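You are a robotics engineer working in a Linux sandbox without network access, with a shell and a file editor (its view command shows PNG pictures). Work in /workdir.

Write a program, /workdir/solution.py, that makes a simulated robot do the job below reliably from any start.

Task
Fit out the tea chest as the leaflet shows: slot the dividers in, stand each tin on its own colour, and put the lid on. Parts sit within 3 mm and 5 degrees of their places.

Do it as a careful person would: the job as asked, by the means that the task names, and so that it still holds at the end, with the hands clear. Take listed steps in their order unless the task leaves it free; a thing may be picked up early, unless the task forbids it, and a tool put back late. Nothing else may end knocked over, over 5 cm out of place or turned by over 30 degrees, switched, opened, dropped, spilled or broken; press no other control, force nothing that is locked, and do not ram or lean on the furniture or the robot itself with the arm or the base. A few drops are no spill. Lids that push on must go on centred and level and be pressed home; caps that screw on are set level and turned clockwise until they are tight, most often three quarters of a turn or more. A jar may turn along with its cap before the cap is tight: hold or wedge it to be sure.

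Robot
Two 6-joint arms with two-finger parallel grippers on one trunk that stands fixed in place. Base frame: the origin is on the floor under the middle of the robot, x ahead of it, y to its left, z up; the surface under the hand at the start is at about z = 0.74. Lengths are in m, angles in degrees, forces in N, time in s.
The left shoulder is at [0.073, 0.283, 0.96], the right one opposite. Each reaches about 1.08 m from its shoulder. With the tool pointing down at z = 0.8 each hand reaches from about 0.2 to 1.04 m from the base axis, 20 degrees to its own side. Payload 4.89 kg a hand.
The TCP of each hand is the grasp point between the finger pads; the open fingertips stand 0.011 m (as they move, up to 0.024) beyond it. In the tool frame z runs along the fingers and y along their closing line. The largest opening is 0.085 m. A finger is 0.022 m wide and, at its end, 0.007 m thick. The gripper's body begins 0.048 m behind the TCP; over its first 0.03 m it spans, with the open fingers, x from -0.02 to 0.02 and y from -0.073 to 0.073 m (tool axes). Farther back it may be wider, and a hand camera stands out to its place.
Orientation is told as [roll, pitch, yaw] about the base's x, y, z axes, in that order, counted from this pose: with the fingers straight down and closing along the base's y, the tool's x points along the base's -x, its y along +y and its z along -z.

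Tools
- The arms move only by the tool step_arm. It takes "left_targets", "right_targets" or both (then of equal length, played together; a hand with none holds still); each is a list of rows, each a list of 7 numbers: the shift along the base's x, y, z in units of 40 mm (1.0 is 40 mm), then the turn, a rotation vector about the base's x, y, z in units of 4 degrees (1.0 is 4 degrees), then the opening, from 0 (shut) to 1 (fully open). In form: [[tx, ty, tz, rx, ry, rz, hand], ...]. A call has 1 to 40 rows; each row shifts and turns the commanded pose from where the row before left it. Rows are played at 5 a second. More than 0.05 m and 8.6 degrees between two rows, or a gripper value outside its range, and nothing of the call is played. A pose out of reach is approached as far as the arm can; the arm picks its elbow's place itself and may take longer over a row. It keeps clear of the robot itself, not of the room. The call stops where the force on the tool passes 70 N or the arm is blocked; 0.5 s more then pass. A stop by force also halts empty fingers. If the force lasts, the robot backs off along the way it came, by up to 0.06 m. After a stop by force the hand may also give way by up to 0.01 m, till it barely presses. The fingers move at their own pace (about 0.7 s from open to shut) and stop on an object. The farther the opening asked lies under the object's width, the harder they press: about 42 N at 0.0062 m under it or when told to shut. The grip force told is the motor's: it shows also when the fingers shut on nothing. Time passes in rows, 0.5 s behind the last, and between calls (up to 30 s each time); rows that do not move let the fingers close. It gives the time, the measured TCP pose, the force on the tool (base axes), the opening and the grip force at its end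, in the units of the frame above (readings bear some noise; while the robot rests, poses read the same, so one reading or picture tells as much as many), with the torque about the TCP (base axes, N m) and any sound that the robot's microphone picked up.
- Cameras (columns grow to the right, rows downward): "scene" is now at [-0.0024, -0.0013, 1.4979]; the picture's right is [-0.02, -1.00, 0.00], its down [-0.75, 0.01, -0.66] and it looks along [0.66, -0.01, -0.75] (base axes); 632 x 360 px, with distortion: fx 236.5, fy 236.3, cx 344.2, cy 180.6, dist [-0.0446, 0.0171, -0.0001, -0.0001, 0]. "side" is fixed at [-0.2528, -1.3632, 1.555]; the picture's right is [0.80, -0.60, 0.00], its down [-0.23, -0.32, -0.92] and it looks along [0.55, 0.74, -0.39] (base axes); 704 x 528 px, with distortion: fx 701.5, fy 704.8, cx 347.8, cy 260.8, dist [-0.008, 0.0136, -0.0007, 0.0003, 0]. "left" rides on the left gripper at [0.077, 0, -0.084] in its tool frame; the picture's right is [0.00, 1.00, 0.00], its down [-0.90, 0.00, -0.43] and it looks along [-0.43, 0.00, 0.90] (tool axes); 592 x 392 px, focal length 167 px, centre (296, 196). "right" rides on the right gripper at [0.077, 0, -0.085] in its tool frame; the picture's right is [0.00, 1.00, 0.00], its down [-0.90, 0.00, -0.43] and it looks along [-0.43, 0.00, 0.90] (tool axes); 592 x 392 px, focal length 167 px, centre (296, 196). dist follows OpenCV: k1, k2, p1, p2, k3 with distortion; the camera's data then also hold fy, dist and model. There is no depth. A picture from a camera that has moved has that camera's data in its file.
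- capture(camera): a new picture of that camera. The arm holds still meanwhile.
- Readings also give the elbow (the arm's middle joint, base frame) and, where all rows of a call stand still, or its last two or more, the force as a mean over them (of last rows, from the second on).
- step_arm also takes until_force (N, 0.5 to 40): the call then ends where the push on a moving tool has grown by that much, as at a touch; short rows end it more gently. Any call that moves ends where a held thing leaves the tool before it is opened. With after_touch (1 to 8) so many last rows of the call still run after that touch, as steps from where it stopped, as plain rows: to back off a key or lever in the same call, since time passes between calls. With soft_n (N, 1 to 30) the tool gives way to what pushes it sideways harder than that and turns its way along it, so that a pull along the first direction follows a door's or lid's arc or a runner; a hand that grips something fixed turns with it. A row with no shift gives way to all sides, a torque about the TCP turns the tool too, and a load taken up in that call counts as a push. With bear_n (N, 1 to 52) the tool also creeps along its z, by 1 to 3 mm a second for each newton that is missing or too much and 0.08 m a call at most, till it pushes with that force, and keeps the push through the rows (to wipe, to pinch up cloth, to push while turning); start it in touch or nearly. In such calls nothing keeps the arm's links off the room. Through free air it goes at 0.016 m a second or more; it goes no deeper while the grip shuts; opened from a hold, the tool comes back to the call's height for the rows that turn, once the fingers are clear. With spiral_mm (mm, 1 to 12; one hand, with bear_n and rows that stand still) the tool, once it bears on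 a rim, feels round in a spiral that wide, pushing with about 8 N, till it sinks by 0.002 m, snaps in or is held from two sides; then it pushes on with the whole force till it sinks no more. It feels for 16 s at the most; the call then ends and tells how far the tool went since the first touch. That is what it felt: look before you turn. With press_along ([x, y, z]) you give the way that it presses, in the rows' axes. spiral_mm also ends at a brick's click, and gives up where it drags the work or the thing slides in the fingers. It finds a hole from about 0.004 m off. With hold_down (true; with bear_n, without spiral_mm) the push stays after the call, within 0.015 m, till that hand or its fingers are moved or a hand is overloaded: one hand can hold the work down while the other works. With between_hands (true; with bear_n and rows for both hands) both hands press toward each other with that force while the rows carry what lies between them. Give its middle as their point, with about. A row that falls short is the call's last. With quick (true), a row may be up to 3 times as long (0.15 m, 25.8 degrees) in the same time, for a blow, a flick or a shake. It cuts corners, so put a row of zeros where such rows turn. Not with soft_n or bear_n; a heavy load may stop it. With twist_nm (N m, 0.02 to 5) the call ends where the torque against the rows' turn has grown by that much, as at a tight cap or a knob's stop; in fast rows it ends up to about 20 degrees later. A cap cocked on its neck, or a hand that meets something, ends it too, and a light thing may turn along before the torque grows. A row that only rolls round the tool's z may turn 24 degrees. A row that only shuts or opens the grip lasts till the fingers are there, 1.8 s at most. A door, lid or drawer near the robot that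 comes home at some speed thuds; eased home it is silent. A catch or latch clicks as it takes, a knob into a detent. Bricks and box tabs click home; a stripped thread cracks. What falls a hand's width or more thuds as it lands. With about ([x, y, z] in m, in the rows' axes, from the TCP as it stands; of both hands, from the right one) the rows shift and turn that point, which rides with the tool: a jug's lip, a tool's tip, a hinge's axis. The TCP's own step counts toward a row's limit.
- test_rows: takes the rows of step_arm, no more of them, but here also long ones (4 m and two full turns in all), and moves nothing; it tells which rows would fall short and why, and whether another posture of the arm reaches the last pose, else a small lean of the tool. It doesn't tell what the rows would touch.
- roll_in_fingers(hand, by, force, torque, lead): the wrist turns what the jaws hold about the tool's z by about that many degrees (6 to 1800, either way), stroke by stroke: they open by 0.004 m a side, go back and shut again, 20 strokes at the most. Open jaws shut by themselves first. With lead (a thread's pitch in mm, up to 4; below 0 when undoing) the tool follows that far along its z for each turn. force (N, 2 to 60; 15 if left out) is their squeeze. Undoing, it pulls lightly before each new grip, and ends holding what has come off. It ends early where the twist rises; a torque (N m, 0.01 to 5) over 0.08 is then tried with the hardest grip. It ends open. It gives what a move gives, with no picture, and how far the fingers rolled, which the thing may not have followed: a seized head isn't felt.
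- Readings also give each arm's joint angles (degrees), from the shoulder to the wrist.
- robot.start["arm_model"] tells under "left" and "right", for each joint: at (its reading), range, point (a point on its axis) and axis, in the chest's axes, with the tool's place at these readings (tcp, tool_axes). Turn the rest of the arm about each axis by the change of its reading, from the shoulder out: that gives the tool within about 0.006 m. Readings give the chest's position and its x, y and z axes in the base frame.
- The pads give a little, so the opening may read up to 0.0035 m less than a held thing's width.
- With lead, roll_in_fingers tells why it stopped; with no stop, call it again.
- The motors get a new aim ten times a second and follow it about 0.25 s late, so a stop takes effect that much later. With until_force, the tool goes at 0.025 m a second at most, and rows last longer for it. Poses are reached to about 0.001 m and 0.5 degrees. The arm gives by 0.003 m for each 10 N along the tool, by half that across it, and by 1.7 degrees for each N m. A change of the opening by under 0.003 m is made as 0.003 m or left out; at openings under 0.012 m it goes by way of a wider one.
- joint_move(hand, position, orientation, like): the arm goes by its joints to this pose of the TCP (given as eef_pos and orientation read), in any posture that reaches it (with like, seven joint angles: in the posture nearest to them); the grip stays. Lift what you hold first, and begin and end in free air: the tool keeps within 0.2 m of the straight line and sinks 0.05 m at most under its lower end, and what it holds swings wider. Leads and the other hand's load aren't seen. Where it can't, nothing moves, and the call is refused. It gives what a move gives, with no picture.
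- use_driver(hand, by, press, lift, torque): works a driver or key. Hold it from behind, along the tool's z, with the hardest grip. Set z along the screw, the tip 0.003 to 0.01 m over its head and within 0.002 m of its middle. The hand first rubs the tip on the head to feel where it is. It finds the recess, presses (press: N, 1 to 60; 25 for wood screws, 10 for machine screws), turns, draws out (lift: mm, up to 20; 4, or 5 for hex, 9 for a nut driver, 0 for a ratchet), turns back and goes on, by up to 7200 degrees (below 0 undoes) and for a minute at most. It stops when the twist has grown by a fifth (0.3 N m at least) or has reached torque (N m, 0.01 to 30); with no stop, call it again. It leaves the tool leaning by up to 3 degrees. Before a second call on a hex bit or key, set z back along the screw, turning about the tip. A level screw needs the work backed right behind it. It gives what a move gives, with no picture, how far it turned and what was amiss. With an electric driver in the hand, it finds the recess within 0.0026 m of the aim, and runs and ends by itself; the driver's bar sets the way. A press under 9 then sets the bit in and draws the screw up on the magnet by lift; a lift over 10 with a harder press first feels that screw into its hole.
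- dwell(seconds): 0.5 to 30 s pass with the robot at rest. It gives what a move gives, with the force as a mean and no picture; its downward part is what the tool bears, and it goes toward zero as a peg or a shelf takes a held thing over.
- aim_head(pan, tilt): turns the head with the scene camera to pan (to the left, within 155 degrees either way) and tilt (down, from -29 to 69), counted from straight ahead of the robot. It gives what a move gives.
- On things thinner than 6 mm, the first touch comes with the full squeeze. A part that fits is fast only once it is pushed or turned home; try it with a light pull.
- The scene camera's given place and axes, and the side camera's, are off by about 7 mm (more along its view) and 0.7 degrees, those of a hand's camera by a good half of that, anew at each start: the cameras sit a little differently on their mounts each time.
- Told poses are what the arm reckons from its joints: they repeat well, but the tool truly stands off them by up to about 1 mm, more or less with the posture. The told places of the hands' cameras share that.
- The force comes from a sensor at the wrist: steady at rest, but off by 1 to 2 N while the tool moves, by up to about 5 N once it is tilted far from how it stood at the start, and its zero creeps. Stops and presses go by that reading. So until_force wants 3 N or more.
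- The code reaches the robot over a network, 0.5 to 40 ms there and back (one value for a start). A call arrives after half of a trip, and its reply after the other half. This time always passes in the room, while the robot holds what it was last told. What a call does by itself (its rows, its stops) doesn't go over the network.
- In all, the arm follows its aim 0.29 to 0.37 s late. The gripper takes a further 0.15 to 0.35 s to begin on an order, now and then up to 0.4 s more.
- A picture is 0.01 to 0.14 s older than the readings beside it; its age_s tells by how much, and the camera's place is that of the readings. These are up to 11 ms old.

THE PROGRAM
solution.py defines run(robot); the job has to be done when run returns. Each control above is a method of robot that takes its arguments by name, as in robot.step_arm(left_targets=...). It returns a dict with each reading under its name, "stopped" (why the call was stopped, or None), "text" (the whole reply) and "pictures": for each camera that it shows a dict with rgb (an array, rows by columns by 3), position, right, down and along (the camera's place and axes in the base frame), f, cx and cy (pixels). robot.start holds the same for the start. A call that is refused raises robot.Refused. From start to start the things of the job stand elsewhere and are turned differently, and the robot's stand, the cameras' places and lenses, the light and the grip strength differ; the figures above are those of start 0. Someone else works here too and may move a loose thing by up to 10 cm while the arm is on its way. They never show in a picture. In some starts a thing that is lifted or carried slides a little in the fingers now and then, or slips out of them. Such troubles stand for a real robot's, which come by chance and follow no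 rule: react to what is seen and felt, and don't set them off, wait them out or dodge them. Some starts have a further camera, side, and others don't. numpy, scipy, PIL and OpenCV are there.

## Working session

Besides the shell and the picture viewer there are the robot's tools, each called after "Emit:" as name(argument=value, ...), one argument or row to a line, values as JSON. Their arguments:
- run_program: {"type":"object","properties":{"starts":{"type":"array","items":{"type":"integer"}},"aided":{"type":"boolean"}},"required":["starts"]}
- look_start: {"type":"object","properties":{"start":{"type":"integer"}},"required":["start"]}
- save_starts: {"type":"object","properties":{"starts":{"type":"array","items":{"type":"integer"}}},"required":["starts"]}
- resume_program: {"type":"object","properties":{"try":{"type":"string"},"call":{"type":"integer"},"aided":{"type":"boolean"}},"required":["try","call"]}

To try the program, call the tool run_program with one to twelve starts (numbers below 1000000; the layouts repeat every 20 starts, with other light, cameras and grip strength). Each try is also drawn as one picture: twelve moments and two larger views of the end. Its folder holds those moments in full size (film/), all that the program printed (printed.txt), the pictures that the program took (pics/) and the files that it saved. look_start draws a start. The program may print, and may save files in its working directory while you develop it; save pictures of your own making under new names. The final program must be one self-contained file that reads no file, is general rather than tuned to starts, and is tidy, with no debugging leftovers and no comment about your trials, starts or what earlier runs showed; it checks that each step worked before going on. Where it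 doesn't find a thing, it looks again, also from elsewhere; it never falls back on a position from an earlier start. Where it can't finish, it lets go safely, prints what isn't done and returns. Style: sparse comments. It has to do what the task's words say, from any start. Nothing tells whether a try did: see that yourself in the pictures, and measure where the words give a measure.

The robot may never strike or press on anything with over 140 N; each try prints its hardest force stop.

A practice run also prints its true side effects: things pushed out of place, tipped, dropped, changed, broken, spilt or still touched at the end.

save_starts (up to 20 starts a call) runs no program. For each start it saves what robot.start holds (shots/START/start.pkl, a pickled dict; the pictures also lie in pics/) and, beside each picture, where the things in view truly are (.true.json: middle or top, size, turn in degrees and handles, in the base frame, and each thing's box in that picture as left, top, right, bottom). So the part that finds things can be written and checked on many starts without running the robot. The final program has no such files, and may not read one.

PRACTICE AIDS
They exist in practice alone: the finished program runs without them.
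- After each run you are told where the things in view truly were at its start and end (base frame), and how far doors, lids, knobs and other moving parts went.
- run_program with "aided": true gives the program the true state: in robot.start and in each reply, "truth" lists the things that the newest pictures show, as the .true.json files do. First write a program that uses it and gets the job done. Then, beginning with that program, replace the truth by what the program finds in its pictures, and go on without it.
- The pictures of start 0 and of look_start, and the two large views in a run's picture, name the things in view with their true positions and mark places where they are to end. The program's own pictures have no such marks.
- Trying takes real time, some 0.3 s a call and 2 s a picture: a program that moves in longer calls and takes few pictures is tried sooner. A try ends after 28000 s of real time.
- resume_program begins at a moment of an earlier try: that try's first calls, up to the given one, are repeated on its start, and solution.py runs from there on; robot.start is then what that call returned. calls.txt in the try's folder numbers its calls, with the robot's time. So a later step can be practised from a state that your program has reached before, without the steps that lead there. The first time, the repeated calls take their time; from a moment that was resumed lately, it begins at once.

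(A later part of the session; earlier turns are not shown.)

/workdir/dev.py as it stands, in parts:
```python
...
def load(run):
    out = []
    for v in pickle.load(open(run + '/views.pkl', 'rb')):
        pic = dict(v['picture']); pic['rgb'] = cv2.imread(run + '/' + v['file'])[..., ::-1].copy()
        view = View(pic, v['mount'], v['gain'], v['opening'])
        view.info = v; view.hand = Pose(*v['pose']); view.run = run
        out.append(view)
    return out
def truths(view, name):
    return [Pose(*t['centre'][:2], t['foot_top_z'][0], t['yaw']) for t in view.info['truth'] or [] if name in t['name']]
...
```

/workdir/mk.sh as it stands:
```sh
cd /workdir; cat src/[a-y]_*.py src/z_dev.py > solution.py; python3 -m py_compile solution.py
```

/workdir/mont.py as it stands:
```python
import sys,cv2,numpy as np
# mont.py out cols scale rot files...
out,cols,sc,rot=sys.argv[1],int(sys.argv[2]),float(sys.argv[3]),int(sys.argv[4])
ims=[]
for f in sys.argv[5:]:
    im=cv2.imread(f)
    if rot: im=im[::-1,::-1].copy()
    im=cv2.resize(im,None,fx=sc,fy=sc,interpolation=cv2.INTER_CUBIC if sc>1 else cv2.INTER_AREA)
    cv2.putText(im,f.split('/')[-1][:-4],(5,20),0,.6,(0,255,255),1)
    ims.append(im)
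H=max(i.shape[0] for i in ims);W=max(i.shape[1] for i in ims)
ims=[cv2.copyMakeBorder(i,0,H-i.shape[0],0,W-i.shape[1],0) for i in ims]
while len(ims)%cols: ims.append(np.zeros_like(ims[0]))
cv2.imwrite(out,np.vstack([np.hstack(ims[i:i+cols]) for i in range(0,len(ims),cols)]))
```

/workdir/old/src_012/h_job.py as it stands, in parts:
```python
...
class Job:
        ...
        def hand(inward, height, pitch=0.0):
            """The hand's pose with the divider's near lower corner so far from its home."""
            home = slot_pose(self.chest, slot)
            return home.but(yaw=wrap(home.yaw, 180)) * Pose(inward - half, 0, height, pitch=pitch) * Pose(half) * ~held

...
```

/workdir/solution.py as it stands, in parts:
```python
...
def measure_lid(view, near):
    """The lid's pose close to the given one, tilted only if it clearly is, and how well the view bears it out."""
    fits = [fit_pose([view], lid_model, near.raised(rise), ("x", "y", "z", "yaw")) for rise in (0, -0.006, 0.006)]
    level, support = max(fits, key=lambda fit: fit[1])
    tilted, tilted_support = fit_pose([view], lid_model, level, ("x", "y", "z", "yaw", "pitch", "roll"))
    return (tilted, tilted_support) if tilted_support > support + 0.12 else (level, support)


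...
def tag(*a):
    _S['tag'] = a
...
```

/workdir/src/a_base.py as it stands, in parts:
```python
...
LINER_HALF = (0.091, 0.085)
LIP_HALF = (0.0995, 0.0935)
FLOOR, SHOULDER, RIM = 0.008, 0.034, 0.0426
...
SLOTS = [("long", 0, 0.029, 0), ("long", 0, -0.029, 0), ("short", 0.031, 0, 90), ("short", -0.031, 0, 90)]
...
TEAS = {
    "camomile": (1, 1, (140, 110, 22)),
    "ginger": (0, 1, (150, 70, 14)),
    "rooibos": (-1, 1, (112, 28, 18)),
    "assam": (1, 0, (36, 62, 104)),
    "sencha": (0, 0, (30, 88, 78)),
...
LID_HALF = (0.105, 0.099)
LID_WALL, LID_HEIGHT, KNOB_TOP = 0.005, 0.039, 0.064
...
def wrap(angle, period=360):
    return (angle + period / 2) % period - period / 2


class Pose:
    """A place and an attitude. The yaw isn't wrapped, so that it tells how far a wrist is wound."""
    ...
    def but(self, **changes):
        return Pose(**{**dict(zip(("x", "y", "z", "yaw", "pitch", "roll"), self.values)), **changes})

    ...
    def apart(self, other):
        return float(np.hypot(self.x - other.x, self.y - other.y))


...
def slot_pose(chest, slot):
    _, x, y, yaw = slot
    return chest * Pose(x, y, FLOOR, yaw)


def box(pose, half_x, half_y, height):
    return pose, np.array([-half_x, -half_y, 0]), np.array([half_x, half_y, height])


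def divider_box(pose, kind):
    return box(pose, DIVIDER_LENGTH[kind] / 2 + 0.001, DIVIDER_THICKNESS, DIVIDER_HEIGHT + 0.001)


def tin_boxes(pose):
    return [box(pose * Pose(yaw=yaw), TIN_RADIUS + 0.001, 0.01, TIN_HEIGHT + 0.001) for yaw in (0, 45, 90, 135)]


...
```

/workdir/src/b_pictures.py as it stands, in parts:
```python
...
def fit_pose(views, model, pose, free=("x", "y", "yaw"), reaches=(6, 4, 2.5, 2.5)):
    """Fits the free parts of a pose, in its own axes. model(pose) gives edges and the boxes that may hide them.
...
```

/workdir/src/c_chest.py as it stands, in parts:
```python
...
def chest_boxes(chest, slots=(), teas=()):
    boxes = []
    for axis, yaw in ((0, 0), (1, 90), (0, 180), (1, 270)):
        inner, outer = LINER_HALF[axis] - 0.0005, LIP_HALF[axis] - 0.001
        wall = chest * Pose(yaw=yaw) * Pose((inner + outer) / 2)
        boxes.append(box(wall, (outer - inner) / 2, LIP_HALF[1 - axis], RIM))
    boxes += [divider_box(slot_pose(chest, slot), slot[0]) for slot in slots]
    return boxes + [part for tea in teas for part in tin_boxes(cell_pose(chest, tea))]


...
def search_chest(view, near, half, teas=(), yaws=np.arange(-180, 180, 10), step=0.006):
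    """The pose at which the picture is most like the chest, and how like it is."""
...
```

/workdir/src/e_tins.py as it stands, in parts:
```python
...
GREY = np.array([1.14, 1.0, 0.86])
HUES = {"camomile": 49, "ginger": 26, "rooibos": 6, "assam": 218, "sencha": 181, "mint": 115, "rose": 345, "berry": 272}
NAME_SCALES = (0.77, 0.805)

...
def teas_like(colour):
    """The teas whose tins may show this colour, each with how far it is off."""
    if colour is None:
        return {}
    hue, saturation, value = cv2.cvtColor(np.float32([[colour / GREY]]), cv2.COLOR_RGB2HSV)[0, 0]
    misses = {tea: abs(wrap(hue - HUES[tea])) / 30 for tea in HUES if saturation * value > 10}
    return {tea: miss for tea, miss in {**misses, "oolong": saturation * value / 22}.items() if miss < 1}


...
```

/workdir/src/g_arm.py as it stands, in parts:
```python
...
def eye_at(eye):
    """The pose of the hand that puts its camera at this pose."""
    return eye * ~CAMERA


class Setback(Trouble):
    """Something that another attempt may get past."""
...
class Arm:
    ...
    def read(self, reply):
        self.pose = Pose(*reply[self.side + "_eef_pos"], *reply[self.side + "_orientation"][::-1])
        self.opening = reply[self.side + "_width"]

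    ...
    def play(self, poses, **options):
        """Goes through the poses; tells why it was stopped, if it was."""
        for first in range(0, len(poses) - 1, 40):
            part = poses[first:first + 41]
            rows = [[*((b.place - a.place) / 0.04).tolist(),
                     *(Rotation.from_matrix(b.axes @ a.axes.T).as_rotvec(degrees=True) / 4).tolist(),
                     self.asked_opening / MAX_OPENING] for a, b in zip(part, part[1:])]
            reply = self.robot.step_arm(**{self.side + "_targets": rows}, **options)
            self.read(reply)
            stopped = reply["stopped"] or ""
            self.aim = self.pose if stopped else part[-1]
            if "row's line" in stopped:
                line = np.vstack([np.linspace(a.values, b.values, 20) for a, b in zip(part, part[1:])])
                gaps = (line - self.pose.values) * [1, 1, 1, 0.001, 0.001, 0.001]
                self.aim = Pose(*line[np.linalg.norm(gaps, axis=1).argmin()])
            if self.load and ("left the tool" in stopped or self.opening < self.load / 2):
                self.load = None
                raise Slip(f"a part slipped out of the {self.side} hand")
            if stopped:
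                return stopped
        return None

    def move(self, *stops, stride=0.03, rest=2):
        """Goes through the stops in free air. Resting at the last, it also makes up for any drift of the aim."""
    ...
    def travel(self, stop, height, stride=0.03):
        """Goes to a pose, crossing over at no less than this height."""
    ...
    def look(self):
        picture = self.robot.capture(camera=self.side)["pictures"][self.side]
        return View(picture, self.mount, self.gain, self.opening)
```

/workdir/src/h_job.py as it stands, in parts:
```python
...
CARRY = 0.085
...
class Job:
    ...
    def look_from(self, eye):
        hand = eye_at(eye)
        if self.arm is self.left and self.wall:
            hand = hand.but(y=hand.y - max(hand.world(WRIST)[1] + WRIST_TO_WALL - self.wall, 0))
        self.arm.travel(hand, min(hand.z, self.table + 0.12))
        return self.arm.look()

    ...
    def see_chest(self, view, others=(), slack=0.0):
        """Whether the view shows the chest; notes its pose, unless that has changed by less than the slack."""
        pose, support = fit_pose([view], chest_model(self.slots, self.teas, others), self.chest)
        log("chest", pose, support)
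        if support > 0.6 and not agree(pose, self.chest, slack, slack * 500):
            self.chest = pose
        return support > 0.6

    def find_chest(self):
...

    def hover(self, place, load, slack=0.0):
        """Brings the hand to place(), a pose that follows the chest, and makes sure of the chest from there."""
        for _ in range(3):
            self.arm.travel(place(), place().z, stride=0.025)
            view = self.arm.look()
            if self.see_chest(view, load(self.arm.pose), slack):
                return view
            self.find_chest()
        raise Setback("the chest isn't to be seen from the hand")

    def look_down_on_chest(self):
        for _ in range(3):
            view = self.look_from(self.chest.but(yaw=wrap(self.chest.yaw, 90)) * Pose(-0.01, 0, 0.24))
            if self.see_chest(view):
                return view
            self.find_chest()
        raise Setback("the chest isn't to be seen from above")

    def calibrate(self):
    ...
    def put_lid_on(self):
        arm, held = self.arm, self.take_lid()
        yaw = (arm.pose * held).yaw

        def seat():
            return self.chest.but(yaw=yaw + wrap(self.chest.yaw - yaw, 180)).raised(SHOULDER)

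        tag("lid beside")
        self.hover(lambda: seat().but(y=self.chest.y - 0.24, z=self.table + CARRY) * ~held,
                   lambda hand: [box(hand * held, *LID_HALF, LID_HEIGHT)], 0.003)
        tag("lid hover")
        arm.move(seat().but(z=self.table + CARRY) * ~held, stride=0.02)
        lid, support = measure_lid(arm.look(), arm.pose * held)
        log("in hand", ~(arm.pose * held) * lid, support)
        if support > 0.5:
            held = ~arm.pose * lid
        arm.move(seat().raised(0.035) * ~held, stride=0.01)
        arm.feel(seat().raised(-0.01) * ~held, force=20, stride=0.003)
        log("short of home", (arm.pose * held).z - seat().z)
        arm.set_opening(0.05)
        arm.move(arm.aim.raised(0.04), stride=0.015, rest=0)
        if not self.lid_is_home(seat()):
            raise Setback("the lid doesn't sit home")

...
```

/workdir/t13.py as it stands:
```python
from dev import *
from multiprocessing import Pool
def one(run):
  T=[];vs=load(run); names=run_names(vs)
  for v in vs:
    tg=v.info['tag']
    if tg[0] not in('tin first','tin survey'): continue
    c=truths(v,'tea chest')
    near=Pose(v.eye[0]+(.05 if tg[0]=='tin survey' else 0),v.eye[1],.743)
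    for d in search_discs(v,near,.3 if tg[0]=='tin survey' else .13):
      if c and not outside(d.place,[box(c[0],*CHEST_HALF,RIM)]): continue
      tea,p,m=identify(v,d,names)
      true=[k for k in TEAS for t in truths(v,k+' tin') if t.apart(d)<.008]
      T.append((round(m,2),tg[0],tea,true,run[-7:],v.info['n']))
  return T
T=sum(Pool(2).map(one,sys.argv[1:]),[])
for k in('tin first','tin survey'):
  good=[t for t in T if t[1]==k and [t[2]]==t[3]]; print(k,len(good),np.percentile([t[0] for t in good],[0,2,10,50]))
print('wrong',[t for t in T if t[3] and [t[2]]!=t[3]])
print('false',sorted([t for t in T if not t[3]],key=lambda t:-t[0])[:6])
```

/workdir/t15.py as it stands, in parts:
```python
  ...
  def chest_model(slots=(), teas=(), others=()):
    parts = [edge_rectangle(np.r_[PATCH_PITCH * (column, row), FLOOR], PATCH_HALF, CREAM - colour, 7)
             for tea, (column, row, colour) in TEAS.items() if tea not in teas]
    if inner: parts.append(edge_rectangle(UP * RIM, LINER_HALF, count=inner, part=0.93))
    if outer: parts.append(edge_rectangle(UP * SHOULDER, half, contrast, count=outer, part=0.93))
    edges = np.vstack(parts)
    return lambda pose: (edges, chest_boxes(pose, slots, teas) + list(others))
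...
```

```bash
cd /workdir && python3 mont.py v/a.png 2 1 0 runs/015_start22/w358_r.png runs/015_start20/w359_r.png runs/014_start10/w325_r.png runs/015_start20/w407_r.png; grep -n -A40 "^\[358 " runs/015_start22/log.txt | cut -c1-150 | grep -v HELD
```

```text
617:[358 688s] chest <643.3 3.5 739.6 | 172.2 0.0 0.0> 0.0
618-   359 r 11r [0.6499, 0.0038, 0.9162] [-0.1, 0.2, 0.1] w 0.0256 20.5 F [-0.1, -0.7, -2.8] [0.12, -0.01, 0.01] ERR -0.4 0.3 0.6 0.1 0.2 -0.1
619-      TRUTH glazed lid ([0.65, 0.003, 0.88], -51.0, 0)
621-[360 691s] NOTE search chest <643.3 5.5 739.6 | 174.0 0.0 0.0> 0.7612
622-[360 691s] chest <643.1 3.6 739.6 | 172.3 0.0 0.0> 0.7442
623-   361 r 12r [0.6426, -0.2364, 0.8933] [-0.2, 0.0, 43.1] w 0.0256 20.8 F [-0.4, -0.2, -3.0] [0.02, -0.02, 0.0] ERR -0.6 -0.0 1.0 -0.1 0.0 -0.1
624-      TRUTH glazed lid ([0.643, -0.237, 0.858], -8.0, 0)
626-   362 r 3r [0.6426, -0.2363, 0.8927] [-0.2, 0.0, 43.1] w 0.0256 20.7 F [-0.3, 0.1, -2.5] [-0.03, 0.0, 0.02] ERR -0.6 0.1 0.4 -0.1 0.0 -0.1
628-[363 696s] chest <643.1 3.6 739.6 | 172.3 0.0 0.0> 0.0
629-   364 r 11r [0.6506, 0.0038, 0.916] [-0.1, 0.2, 0.2] w 0.0256 20.7 F [-0.3, -0.7, -2.4] [0.13, -0.03, 0.02] ERR 0.5 0.2 0.4 0.2 0.2 -0.1
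630-      TRUTH glazed lid ([0.65, 0.003, 0.88], -51.0, 0)
632-[365 699s] NOTE search chest <643.1 5.6 739.6 | 174.0 0.0 0.0> 0.7534
633-[365 699s] chest <643.4 3.4 739.6 | 172.3 0.0 0.0> 0.7752
634-   366 r 12r [0.6434, -0.2361, 0.8933] [-0.1, -0.1, 43.0] w 0.0256 20.6 F [0.1, -0.1, -2.9] [0.02, 0.04, 0.03] ERR 0.0 0.5 1.0 -0.2 -0.1 0.0
635-      TRUTH glazed lid ([0.643, -0.236, 0.857], -10.0, 1)
637-   367 r 3r [0.6432, -0.2358, 0.8923] [-0.1, -0.1, 43.0] w 0.0256 21.1 F [0.4, 0.2, -2.7] [-0.03, 0.09, 0.03] ERR -0.2 0.8 0.0 -0.2 -0.1 0.0
639-   368 r 3r [0.6432, -0.2358, 0.8923] [-0.1, -0.1, 43.0] w 0.0256 21.1 F [0.1, 0.0, -2.6] [0.0, 0.05, 0.02] ERR -0.2 0.8 0.0 -0.2 -0.1 0.0
641-[369 705s] chest <643.4 3.4 739.6 | 172.3 0.0 0.0> 0.0
642-   370 r 11r [0.6506, 0.0034, 0.9154] [-0.2, -0.2, -0.1] w 0.0256 20.1 F [-0.3, -0.2, -3.1] [0.04, -0.03, 0.0] ERR 0.2 -0.0 -0.2 -0.1 -0.2 -0.2
643-      TRUTH glazed lid ([0.65, 0.003, 0.88], -53.0, 1)
645-[371 708s] NOTE search chest <643.4 5.4 739.6 | 174.0 0.0 0.0> 0.7449
646-[371 708s] chest <643.3 3.1 739.6 | 172.3 0.0 0.0> 0.7891
647-[371 708s] SETBACK the chest isn't to be seen from the hand
648-   372 r 24r [0.6648, -0.3786, 0.8606] [0.0, -0.1, -42.8] w 0.0256 21.3 F [-0.7, -0.2, -2.7] [0.04, -0.07, 0.02] ERR 0.2 0.7 -0.6 0.4 -0.1 0.0
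649-      TRUTH glazed lid ([0.664, -0.379, 0.825], -96.0, 1)
651-   373 r 15r [0.6655, -0.3788, 0.818] [0.0, -0.1, -43.4] w 0.0256 21.1 F [-0.1, -0.9, -2.6] [0.12, 0.0, 0.03] stopped in row 13 (right hand): TOUC
652-      TRUTH glazed lid ([0.666, -0.38, 0.782], -97.0, 2)
654-   374 r 3r [0.6645, -0.3787, 0.8181] [0.0, -0.1, -43.4] w 0.036 0.0 F [-0.2, -0.8, -0.6] [0.13, 0.0, 0.03] ERR -0.1 0.5 0.1 -0.2 -0.1 0.0
655-   375 r 4r [0.6646, -0.3786, 0.8797] [0.0, -0.2, -43.4] w 0.036 0.0 F [0.1, -0.7, -0.7] [0.1, 0.02, -0.02] ERR -0.0 0.6 0.1 -0.2 -0.2 0.0
656-   376 r 8r [0.607, -0.2468, 0.9355] [0.1, -0.2, -0.2] w 0.0852 0.0 F [-0.5, -0.5, -0.6] [0.09, -0.06, 0.01] ERR 0.0 0.1 -0.1 -0.2 -0.2 0.1
657-[377 723s] lid <665.9 -379.9 743.6 | -97.7 0.0 0.0> 0.5156 0.7316
```

View /workdir/v/a.png

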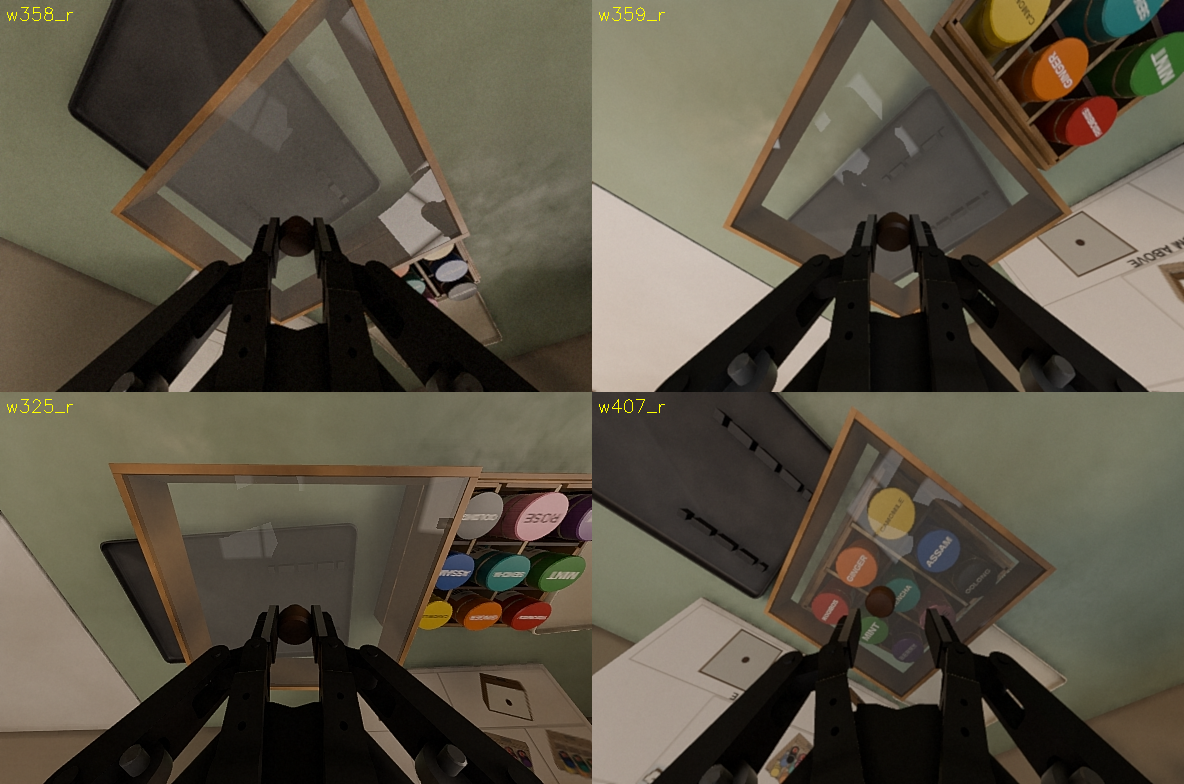

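```bash
cd /workdir && cat > t17.py <<'E'
from dev import *
files=[]
def lid_walls(lid):
    return [box(lid*Pose(yaw=yaw)*Pose(LID_HALF[axis]-.0025),.003,LID_HALF[1-axis],LID_HEIGHT) for axis,yaw in ((0,0),(1,90),(0,180),(1,270))]
for run in sys.argv[1:]:
  vs=load(run)
  for v in vs:
    if v.info['tag'][0]=='lid hover':
      c=truths(v,'tea chest'); l=truths(v,'glazed lid')
      if not c: print('no chest truth'); continue
      c=c[0]; l=l[0]
      out=[]
      for d in (Pose(),Pose(.003,.002),Pose(.02,0),Pose(.06,0.03)):
        p,s=fit_pose([v],chest_model(SLOTS,TEAS,lid_walls(l)),c*d)
        out.append('%s %.2f'%(~c*p if d.x<.01 else '',s))
      print(run[-11:],v.info['file'],*out)
      files.append(run+'/'+v.info['file'])
print(' '.join(files[:4]))
E
python3 t17.py runs/01[45]_*; python3 mont.py v/a.png 2 1 0 $(python3 t17.py runs/014_start1[0-4] | tail -1)
```

```text
014_start10 w327_r.png <0.1 0.2 0.0 | -0.4 0.0 0.0> 0.83 <0.1 0.2 0.0 | -0.4 0.0 0.0> 0.83  0.50  0.48
014_start10 w329_r.png <-0.4 0.1 0.0 | -0.3 0.0 0.0> 0.66 <8.7 0.7 0.0 | -0.9 0.0 0.0> 0.55  0.48  0.43
014_start12 w330_r.png <-0.1 0.6 0.0 | 0.3 0.0 0.0> 0.81 <-0.1 0.6 0.0 | 0.3 0.0 0.0> 0.81  0.44  0.42
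014_start12 w332_r.png <-0.0 1.8 0.0 | -0.6 0.0 0.0> 0.38 <2.8 2.8 0.0 | 0.4 0.0 0.0> 0.44  0.30  0.46
014_start13 w354_r.png <0.7 0.6 0.0 | 0.2 0.0 0.0> 0.85 <0.7 0.6 0.0 | 0.2 0.0 0.0> 0.85  0.59  0.38
014_start13 w356_r.png <0.5 2.3 0.0 | 0.1 0.0 0.0> 0.58 <0.5 2.3 0.0 | 0.1 0.0 0.0> 0.57  0.45  0.32
014_start14 w403_r.png <-0.2 0.2 0.0 | 0.3 0.0 0.0> 0.75 <-0.2 0.3 0.0 | 0.3 0.0 0.0> 0.74  0.43  0.52
014_start14 w405_r.png <-0.5 0.3 0.0 | 0.8 0.0 0.0> 0.43 <3.4 1.8 0.0 | 0.3 0.0 0.0> 0.37  0.37  0.54
014_start15 w375_r.png <0.0 -0.1 0.0 | 0.1 0.0 0.0> 0.91 <0.0 -0.1 0.0 | 0.1 0.0 0.0> 0.91  0.51  0.39
014_start15 w377_r.png <-0.5 0.9 0.0 | 0.2 0.0 0.0> 0.48 <6.3 0.4 0.0 | -0.4 0.0 0.0> 0.39  0.32  0.43
014_start16 w333_r.png <1.1 -0.1 0.0 | -0.0 0.0 0.0> 0.86 <1.1 -0.1 0.0 | -0.0 0.0 0.0> 0.86  0.46  0.45
014_start16 w335_r.png <0.7 1.5 0.0 | 0.0 0.0 0.0> 0.73 <0.7 1.5 0.0 | 0.0 0.0 0.0> 0.73  0.48  0.44
/014_start8 w367_r.png <0.5 0.5 0.0 | -0.3 0.0 0.0> 0.72 <0.5 0.5 0.0 | -0.3 0.0 0.0> 0.73  0.42  0.43
/014_start8 w369_r.png <0.2 0.4 0.0 | -0.2 0.0 0.0> 0.56 <0.2 0.4 0.0 | -0.1 0.0 0.0> 0.53  0.40  0.43
015_start11 w334_r.png <-0.4 0.1 0.0 | 0.4 0.0 0.0> 0.84 <-0.4 0.1 0.0 | 0.4 0.0 0.0> 0.83  0.40  0.44
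015_start17 w339_r.png <-0.1 -1.1 0.0 | 0.1 0.0 0.0> 0.69 <-0.1 -1.1 0.0 | 0.1 0.0 0.0> 0.69  0.43  0.44
015_start17 w365_r.png <-0.1 -0.9 0.0 | 0.1 0.0 0.0> 0.70 <-0.1 -0.9 0.0 | 0.1 0.0 0.0> 0.70  0.44  0.50
015_start19 w351_r.png <-0.4 0.7 0.0 | -0.1 0.0 0.0> 0.90 <-0.4 0.7 0.0 | -0.1 0.0 0.0> 0.90  0.57  0.48
015_start20 w361_r.png <-1.1 -0.5 0.0 | 0.6 0.0 0.0> 0.92 <-1.1 -0.5 0.0 | 0.6 0.0 0.0> 0.92  0.68  0.19
015_start22 w387_r.png <0.3 -0.2 0.0 | 0.2 0.0 0.0> 0.90 <0.3 -0.2 0.0 | 0.2 0.0 0.0> 0.90  0.61  0.45
015_start23 w380_r.png <-0.1 0.0 0.0 | -0.3 0.0 0.0> 0.82 <-0.1 0.0 0.0 | -0.3 0.0 0.0> 0.82  0.48  0.48
runs/014_start10/w327_r.png runs/014_start10/w329_r.png runs/014_start12/w330_r.png runs/014_start12/w332_r.png
```

View /workdir/v/a.png

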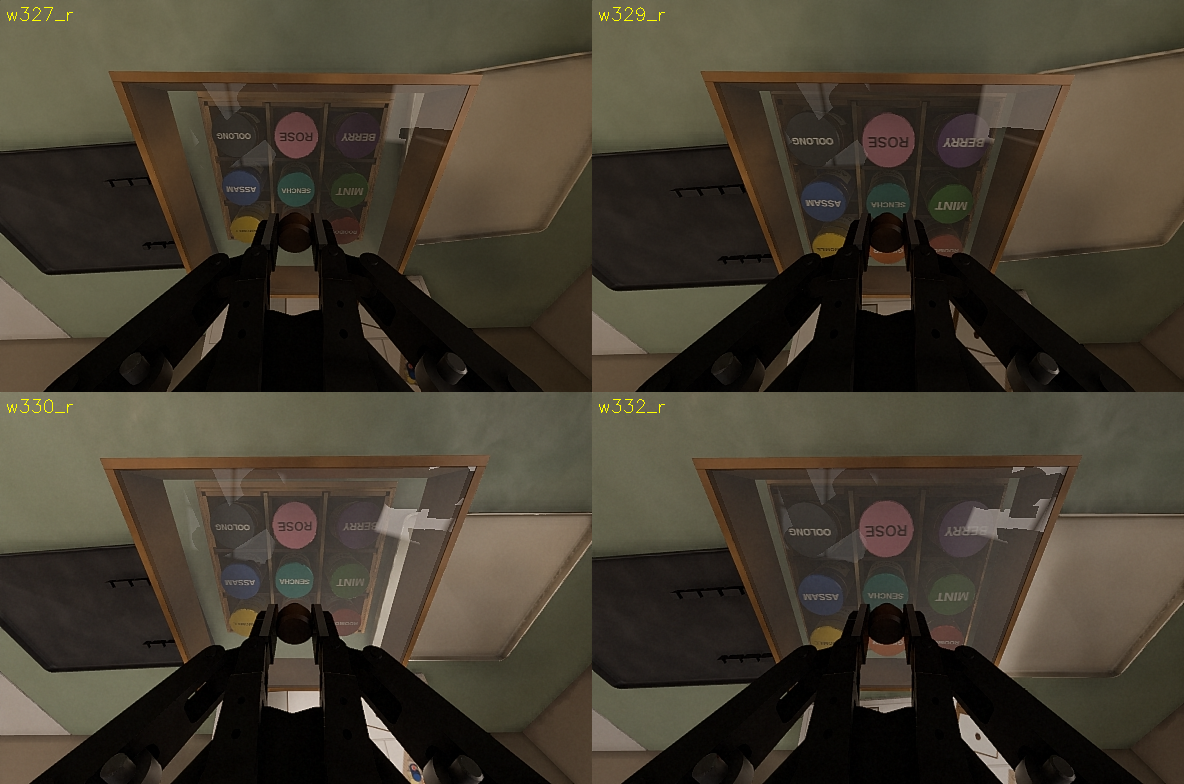

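```bash
cd /workdir && cat > t18.py <<'E'
from dev import *
from multiprocessing import Pool
def lid_walls(lid):
    return [box(lid*Pose(yaw=yaw)*Pose(LID_HALF[axis]-.0025),.003,LID_HALF[1-axis],LID_HEIGHT) for axis,yaw in ((0,0),(1,90),(0,180),(1,270))]
def one(run):
  vs=load(run); R=[]; rng=np.random.default_rng(1); seen=set()
  for v in vs:
    tg=v.info['tag']
    if tg[0] not in('lid hover','tin hover','divider level','divider hover','tin check'): continue
    if tg[0]=='lid hover' and v.hand.z<.88: continue
    c=truths(v,'tea chest')
    if not c: continue
    c=c[0]
    teas=[k for k in TEAS for t in truths(v,k+' tin') if t.apart(c)<.11 and t.z<.75]
    ds=[t for t in truths(v,'divider')]
    slots=[s for s in SLOTS if any(d.apart(slot_pose(c,s))<.004 and d.z<.75 for d in ds)]
    if teas: slots=SLOTS
    others=[]
    if tg[0]=='lid hover': others=lid_walls(truths(v,'glazed lid')[0]); teas=list(TEAS); slots=SLOTS
    if tg[0]=='tin hover': others=[b for t in truths(v,tg[1]+' tin') for b in tin_boxes(t)]
    if 'divider' in tg[0]: others=[divider_box(d,tg[1]) for d in ds if d.z>.77]
    for i in range(4):
        a=rng.uniform(0,6.3); r=rng.uniform(.015,.1)
        d=Pose() if i==0 else Pose(r*np.cos(a),r*np.sin(a),0,rng.uniform(-5,5))
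        p,s=fit_pose([v],chest_model(slots,teas,others),c*d)
        ok=p.apart(c)<.003
        sc=search_chest(v,p,0.002,teas,[p.yaw],0.002)[1]
        R.append((tg[0],ok,s,sc,run[-7:],v.info['n']))
  return R
R=sum(Pool(2).map(one,sys.argv[1:]),[])
for k in sorted({r[0] for r in R}):
  for ok in (True,False):
    A=np.array([r[2:4] for r in R if r[0]==k and r[1]==ok])
    print(k,ok,len(A),np.percentile(A[:,0],[0,5,50,95,100]).round(2),np.percentile(A[:,1],[0,5,50,95,100]).round(2), 'pass',((A[:,0]>.6)).sum(),((A[:,0]>.6)&(A[:,1]>.55)).sum())
E
time python3 t18.py runs/01[45]_*
```

```text
divider hover True 61 [0.63 0.72 0.86 0.96 0.97] [0.6  0.6  0.74 0.8  0.81] pass 61 61
divider hover False 183 [0.   0.09 0.21 0.56 0.64] [-0.39 -0.3   0.    0.46  0.66] pass 7 1
divider level True 61 [0.75 0.83 0.93 0.98 0.99] [0.79 0.8  0.91 0.97 0.98] pass 61 61
divider level False 183 [0.   0.13 0.25 0.5  0.55] [-0.25 -0.18  0.2   0.67  0.7 ] pass 0 0
lid hover True 14 [0.69 0.7  0.84 0.91 0.92] [0.53 0.54 0.7  0.87 0.88] pass 14 12
lid hover False 42 [0.13 0.14 0.28 0.53 0.71] [-0.32 -0.3  -0.    0.42  0.51] pass 2 0
tin check True 158 [0.58 0.75 0.86 0.92 0.96] [0.83 0.84 0.93 0.95 0.97] pass 157 157
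tin check False 474 [0.14 0.2  0.29 0.47 0.6 ] [-0.53 -0.34  0.09  0.66  0.78] pass 0 0
tin hover True 136 [0.61 0.76 0.87 0.94 0.96] [0.39 0.47 0.75 0.91 0.94] pass 136 119
tin hover False 408 [0.   0.18 0.31 0.56 0.83] [-0.35 -0.2   0.15  0.55  0.78] pass 11 0
real	1m23.998s
user	2m28.332s
sys	0m1.069s
```

```bash
cd /workdir && cp -r src old/src_015 && python3 - <<'E'
import re
def sub(f,a,b):
    s=open(f).read(); assert s.count(a)==1,(f,a,s.count(a)); open(f,'w').write(s.replace(a,b))
sub('src/e_tins.py','''HUES = {"camomile": 49, "ginger": 26, "rooibos": 6, "assam": 218, "sencha": 181, "mint": 115, "rose": 345, "berry": 272}
''','''# The hue of each tin's top, and how far shade and glare may shift it.
HUES = {"camomile": (49, 18), "ginger": (27, 18), "rooibos": (8, 18), "assam": (219, 25),
        "sencha": (183, 30), "mint": (114, 45), "rose": (335, 70), "berry": (277, 50)}
''')
sub('src/e_tins.py','''    misses = {tea: abs(wrap(hue - HUES[tea])) / 30 for tea in HUES if saturation * value > 10}
    return {tea: miss for tea, miss in {**misses, "oolong": saturation * value / 22}.items() if miss < 1}''',
'''    misses = {tea: abs(wrap(hue - usual)) / spread for tea, (usual, spread) in HUES.items() if saturation * value > 8}
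    return {tea: miss for tea, miss in {**misses, "oolong": saturation * value / 28}.items() if miss < 1}''')
sub('src/g_arm.py','''            if stopped:
                raise Setback(f"the {self.side} arm was stopped: {stopped}")
''','''            if stopped and "left the tool" in stopped:
                continue
            if stopped:
                raise Setback(f"the {self.side} arm was stopped: {stopped}")
''')
sub('src/h_job.py','''        for _ in range(3):
            self.arm.travel(place(), place().z, stride=0.025)
            view = self.arm.look()
            if self.see_chest(view, load(self.arm.pose), slack):
                return view
            self.find_chest()
        raise Setback("the chest isn't to be seen from the hand")

    def look_down_on_chest(self):
        for _ in range(3):
            view = self.look_from(self.chest.but(yaw=wrap(self.chest.yaw, 90)) * Pose(-0.01, 0, 0.24))
            if self.see_chest(view):
                return view
            self.find_chest()
        raise Setback("the chest isn't to be seen from above")
''','''        for found in (False, True):
            self.arm.travel(place(), place().z, stride=0.025)
            view = self.arm.look()
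            if self.see_chest(view, load(self.arm.pose), slack) or found:
                return view
            self.find_chest()

    def look_down_on_chest(self):
        return self.hover(lambda: eye_at(self.chest.but(yaw=wrap(self.chest.yaw, 90)) * Pose(-0.01, 0, 0.24)))
''')
sub('src/h_job.py','def hover(self, place, load, slack=0.0):','def hover(self, place, load=lambda hand: (), slack=0.0):')
sub('src/h_job.py','''        tag("lid beside")
        self.hover(lambda: seat().but(y=self.chest.y - 0.24, z=self.table + CARRY) * ~held,
                   lambda hand: [box(hand * held, *LID_HALF, LID_HEIGHT)], 0.003)
        tag("lid hover")
        arm.move(seat().but(z=self.table + CARRY) * ~held, stride=0.02)
        lid, support = measure_lid(arm.look(), arm.pose * held)
''','''        tag("lid hover")
        view = self.hover(lambda: seat().but(z=self.table + CARRY) * ~held, lambda hand: lid_walls(hand * held), 0.003)
        lid, support = measure_lid(view, arm.pose * held)
''')
sub('src/c_chest.py','''    boxes = []
    for axis, yaw in ((0, 0), (1, 90), (0, 180), (1, 270)):
        inner, outer = LINER_HALF[axis] - 0.0005, LIP_HALF[axis] - 0.001
        wall = chest * Pose(yaw=yaw) * Pose((inner + outer) / 2)
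        boxes.append(box(wall, (outer - inner) / 2, LIP_HALF[1 - axis], RIM))
''','''    boxes = walls(chest, np.subtract(LIP_HALF, 0.001), 0.008, RIM)
''')
sub('src/a_base.py','''def divider_box(''','''def walls(pose, half, thickness, height):
    return [box(pose * Pose(yaw=yaw) * Pose(half[axis] - thickness / 2), thickness / 2, half[1 - axis], height)
            for axis, yaw in ((0, 0), (1, 90), (0, 180), (1, 270))]


def lid_walls(pose):
    return walls(pose, LID_HALF, LID_WALL, LID_HEIGHT)


def divider_box(''')
E
sh mk.sh; cat > mkfinal.sh <<'E'
cd /workdir; cat src/[a-y]_*.py | grep -vE '^\s*(log|tag)\(' > solution.py; python3 -m py_compile solution.py
E
python3 t13.py runs/015_*; sed -n '/def attempt/,/raise Trouble/p' src/h_job.py
```

```text
    def attempt(self, step, *arguments):
        for _ in range(5):
            try:
                return step(*arguments)
            except Setback as setback:
                log("SETBACK", setback)
                last = setback
                self.withdraw()
                if isinstance(setback, Slip):
                    tag("slip")
                    self.arm.asked_opening = MAX_OPENING
                    self.arm.move(self.arm.aim.but(z=self.table + 0.2))
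                    self.arm.look()
        raise Trouble(last)multiprocessing.pool.RemoteTraceback: 
"""
Traceback (most recent call last):
  File "/workdir/t13.py", line 4, in one
    T=[];vs=load(run); names=run_names(vs)
                             ~~~~~~~~~^^^^
  File "/workdir/dev.py", line 31, in run_names
    for v in cal: v.remount(later[0].info['mount'])
                            ~~~~~^^^
IndexError: list index out of range
"""

The above exception was the direct cause of the following exception:

Traceback (most recent call last):
  File "/workdir/t13.py", line 16, in <module>
    T=sum(Pool(2).map(one,sys.argv[1:]),[])
          ~~~~~~~~~~~^^^^^^^^^^^^^^^^^^
IndexError: list index out of range
```

```bash
cd /workdir && python3 t13.py runs/015_start{11,17,18,19,20,22,23} runs/014_*; sh mkfinal.sh; grep -n "log(\|tag(" solution.py | head
```

```text
tin first 317 [0.24   0.3224 0.826  0.92  ]
tin survey 214 [0.16   0.2252 0.52   0.78  ]
wrong []
false [(0.52, 'tin first', 'ginger', [], 'start12', 153), (0.51, 'tin first', 'mint', [], 'start23', 249), (0.5, 'tin first', 'ginger', [], 'start23', 328), (0.44, 'tin first', 'ginger', [], 'start11', 156), (0.42, 'tin first', 'mint', [], 'start19', 202), (0.42, 'tin first', 'oolong', [], 'start23', 308)]
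214:    logs = np.log(np.asarray(rgb, np.float32) + 8)
516:    dy, dx = np.gradient(np.log(cv2.GaussianBlur(rgb, (0, 0), 1) + 20), axis=(0, 1))
552:    grey = np.log(view.sample(view.project(points)).mean(-1) + 20)
```

```bash
cd /workdir && sh mk.sh
```

```text
(no output)
```

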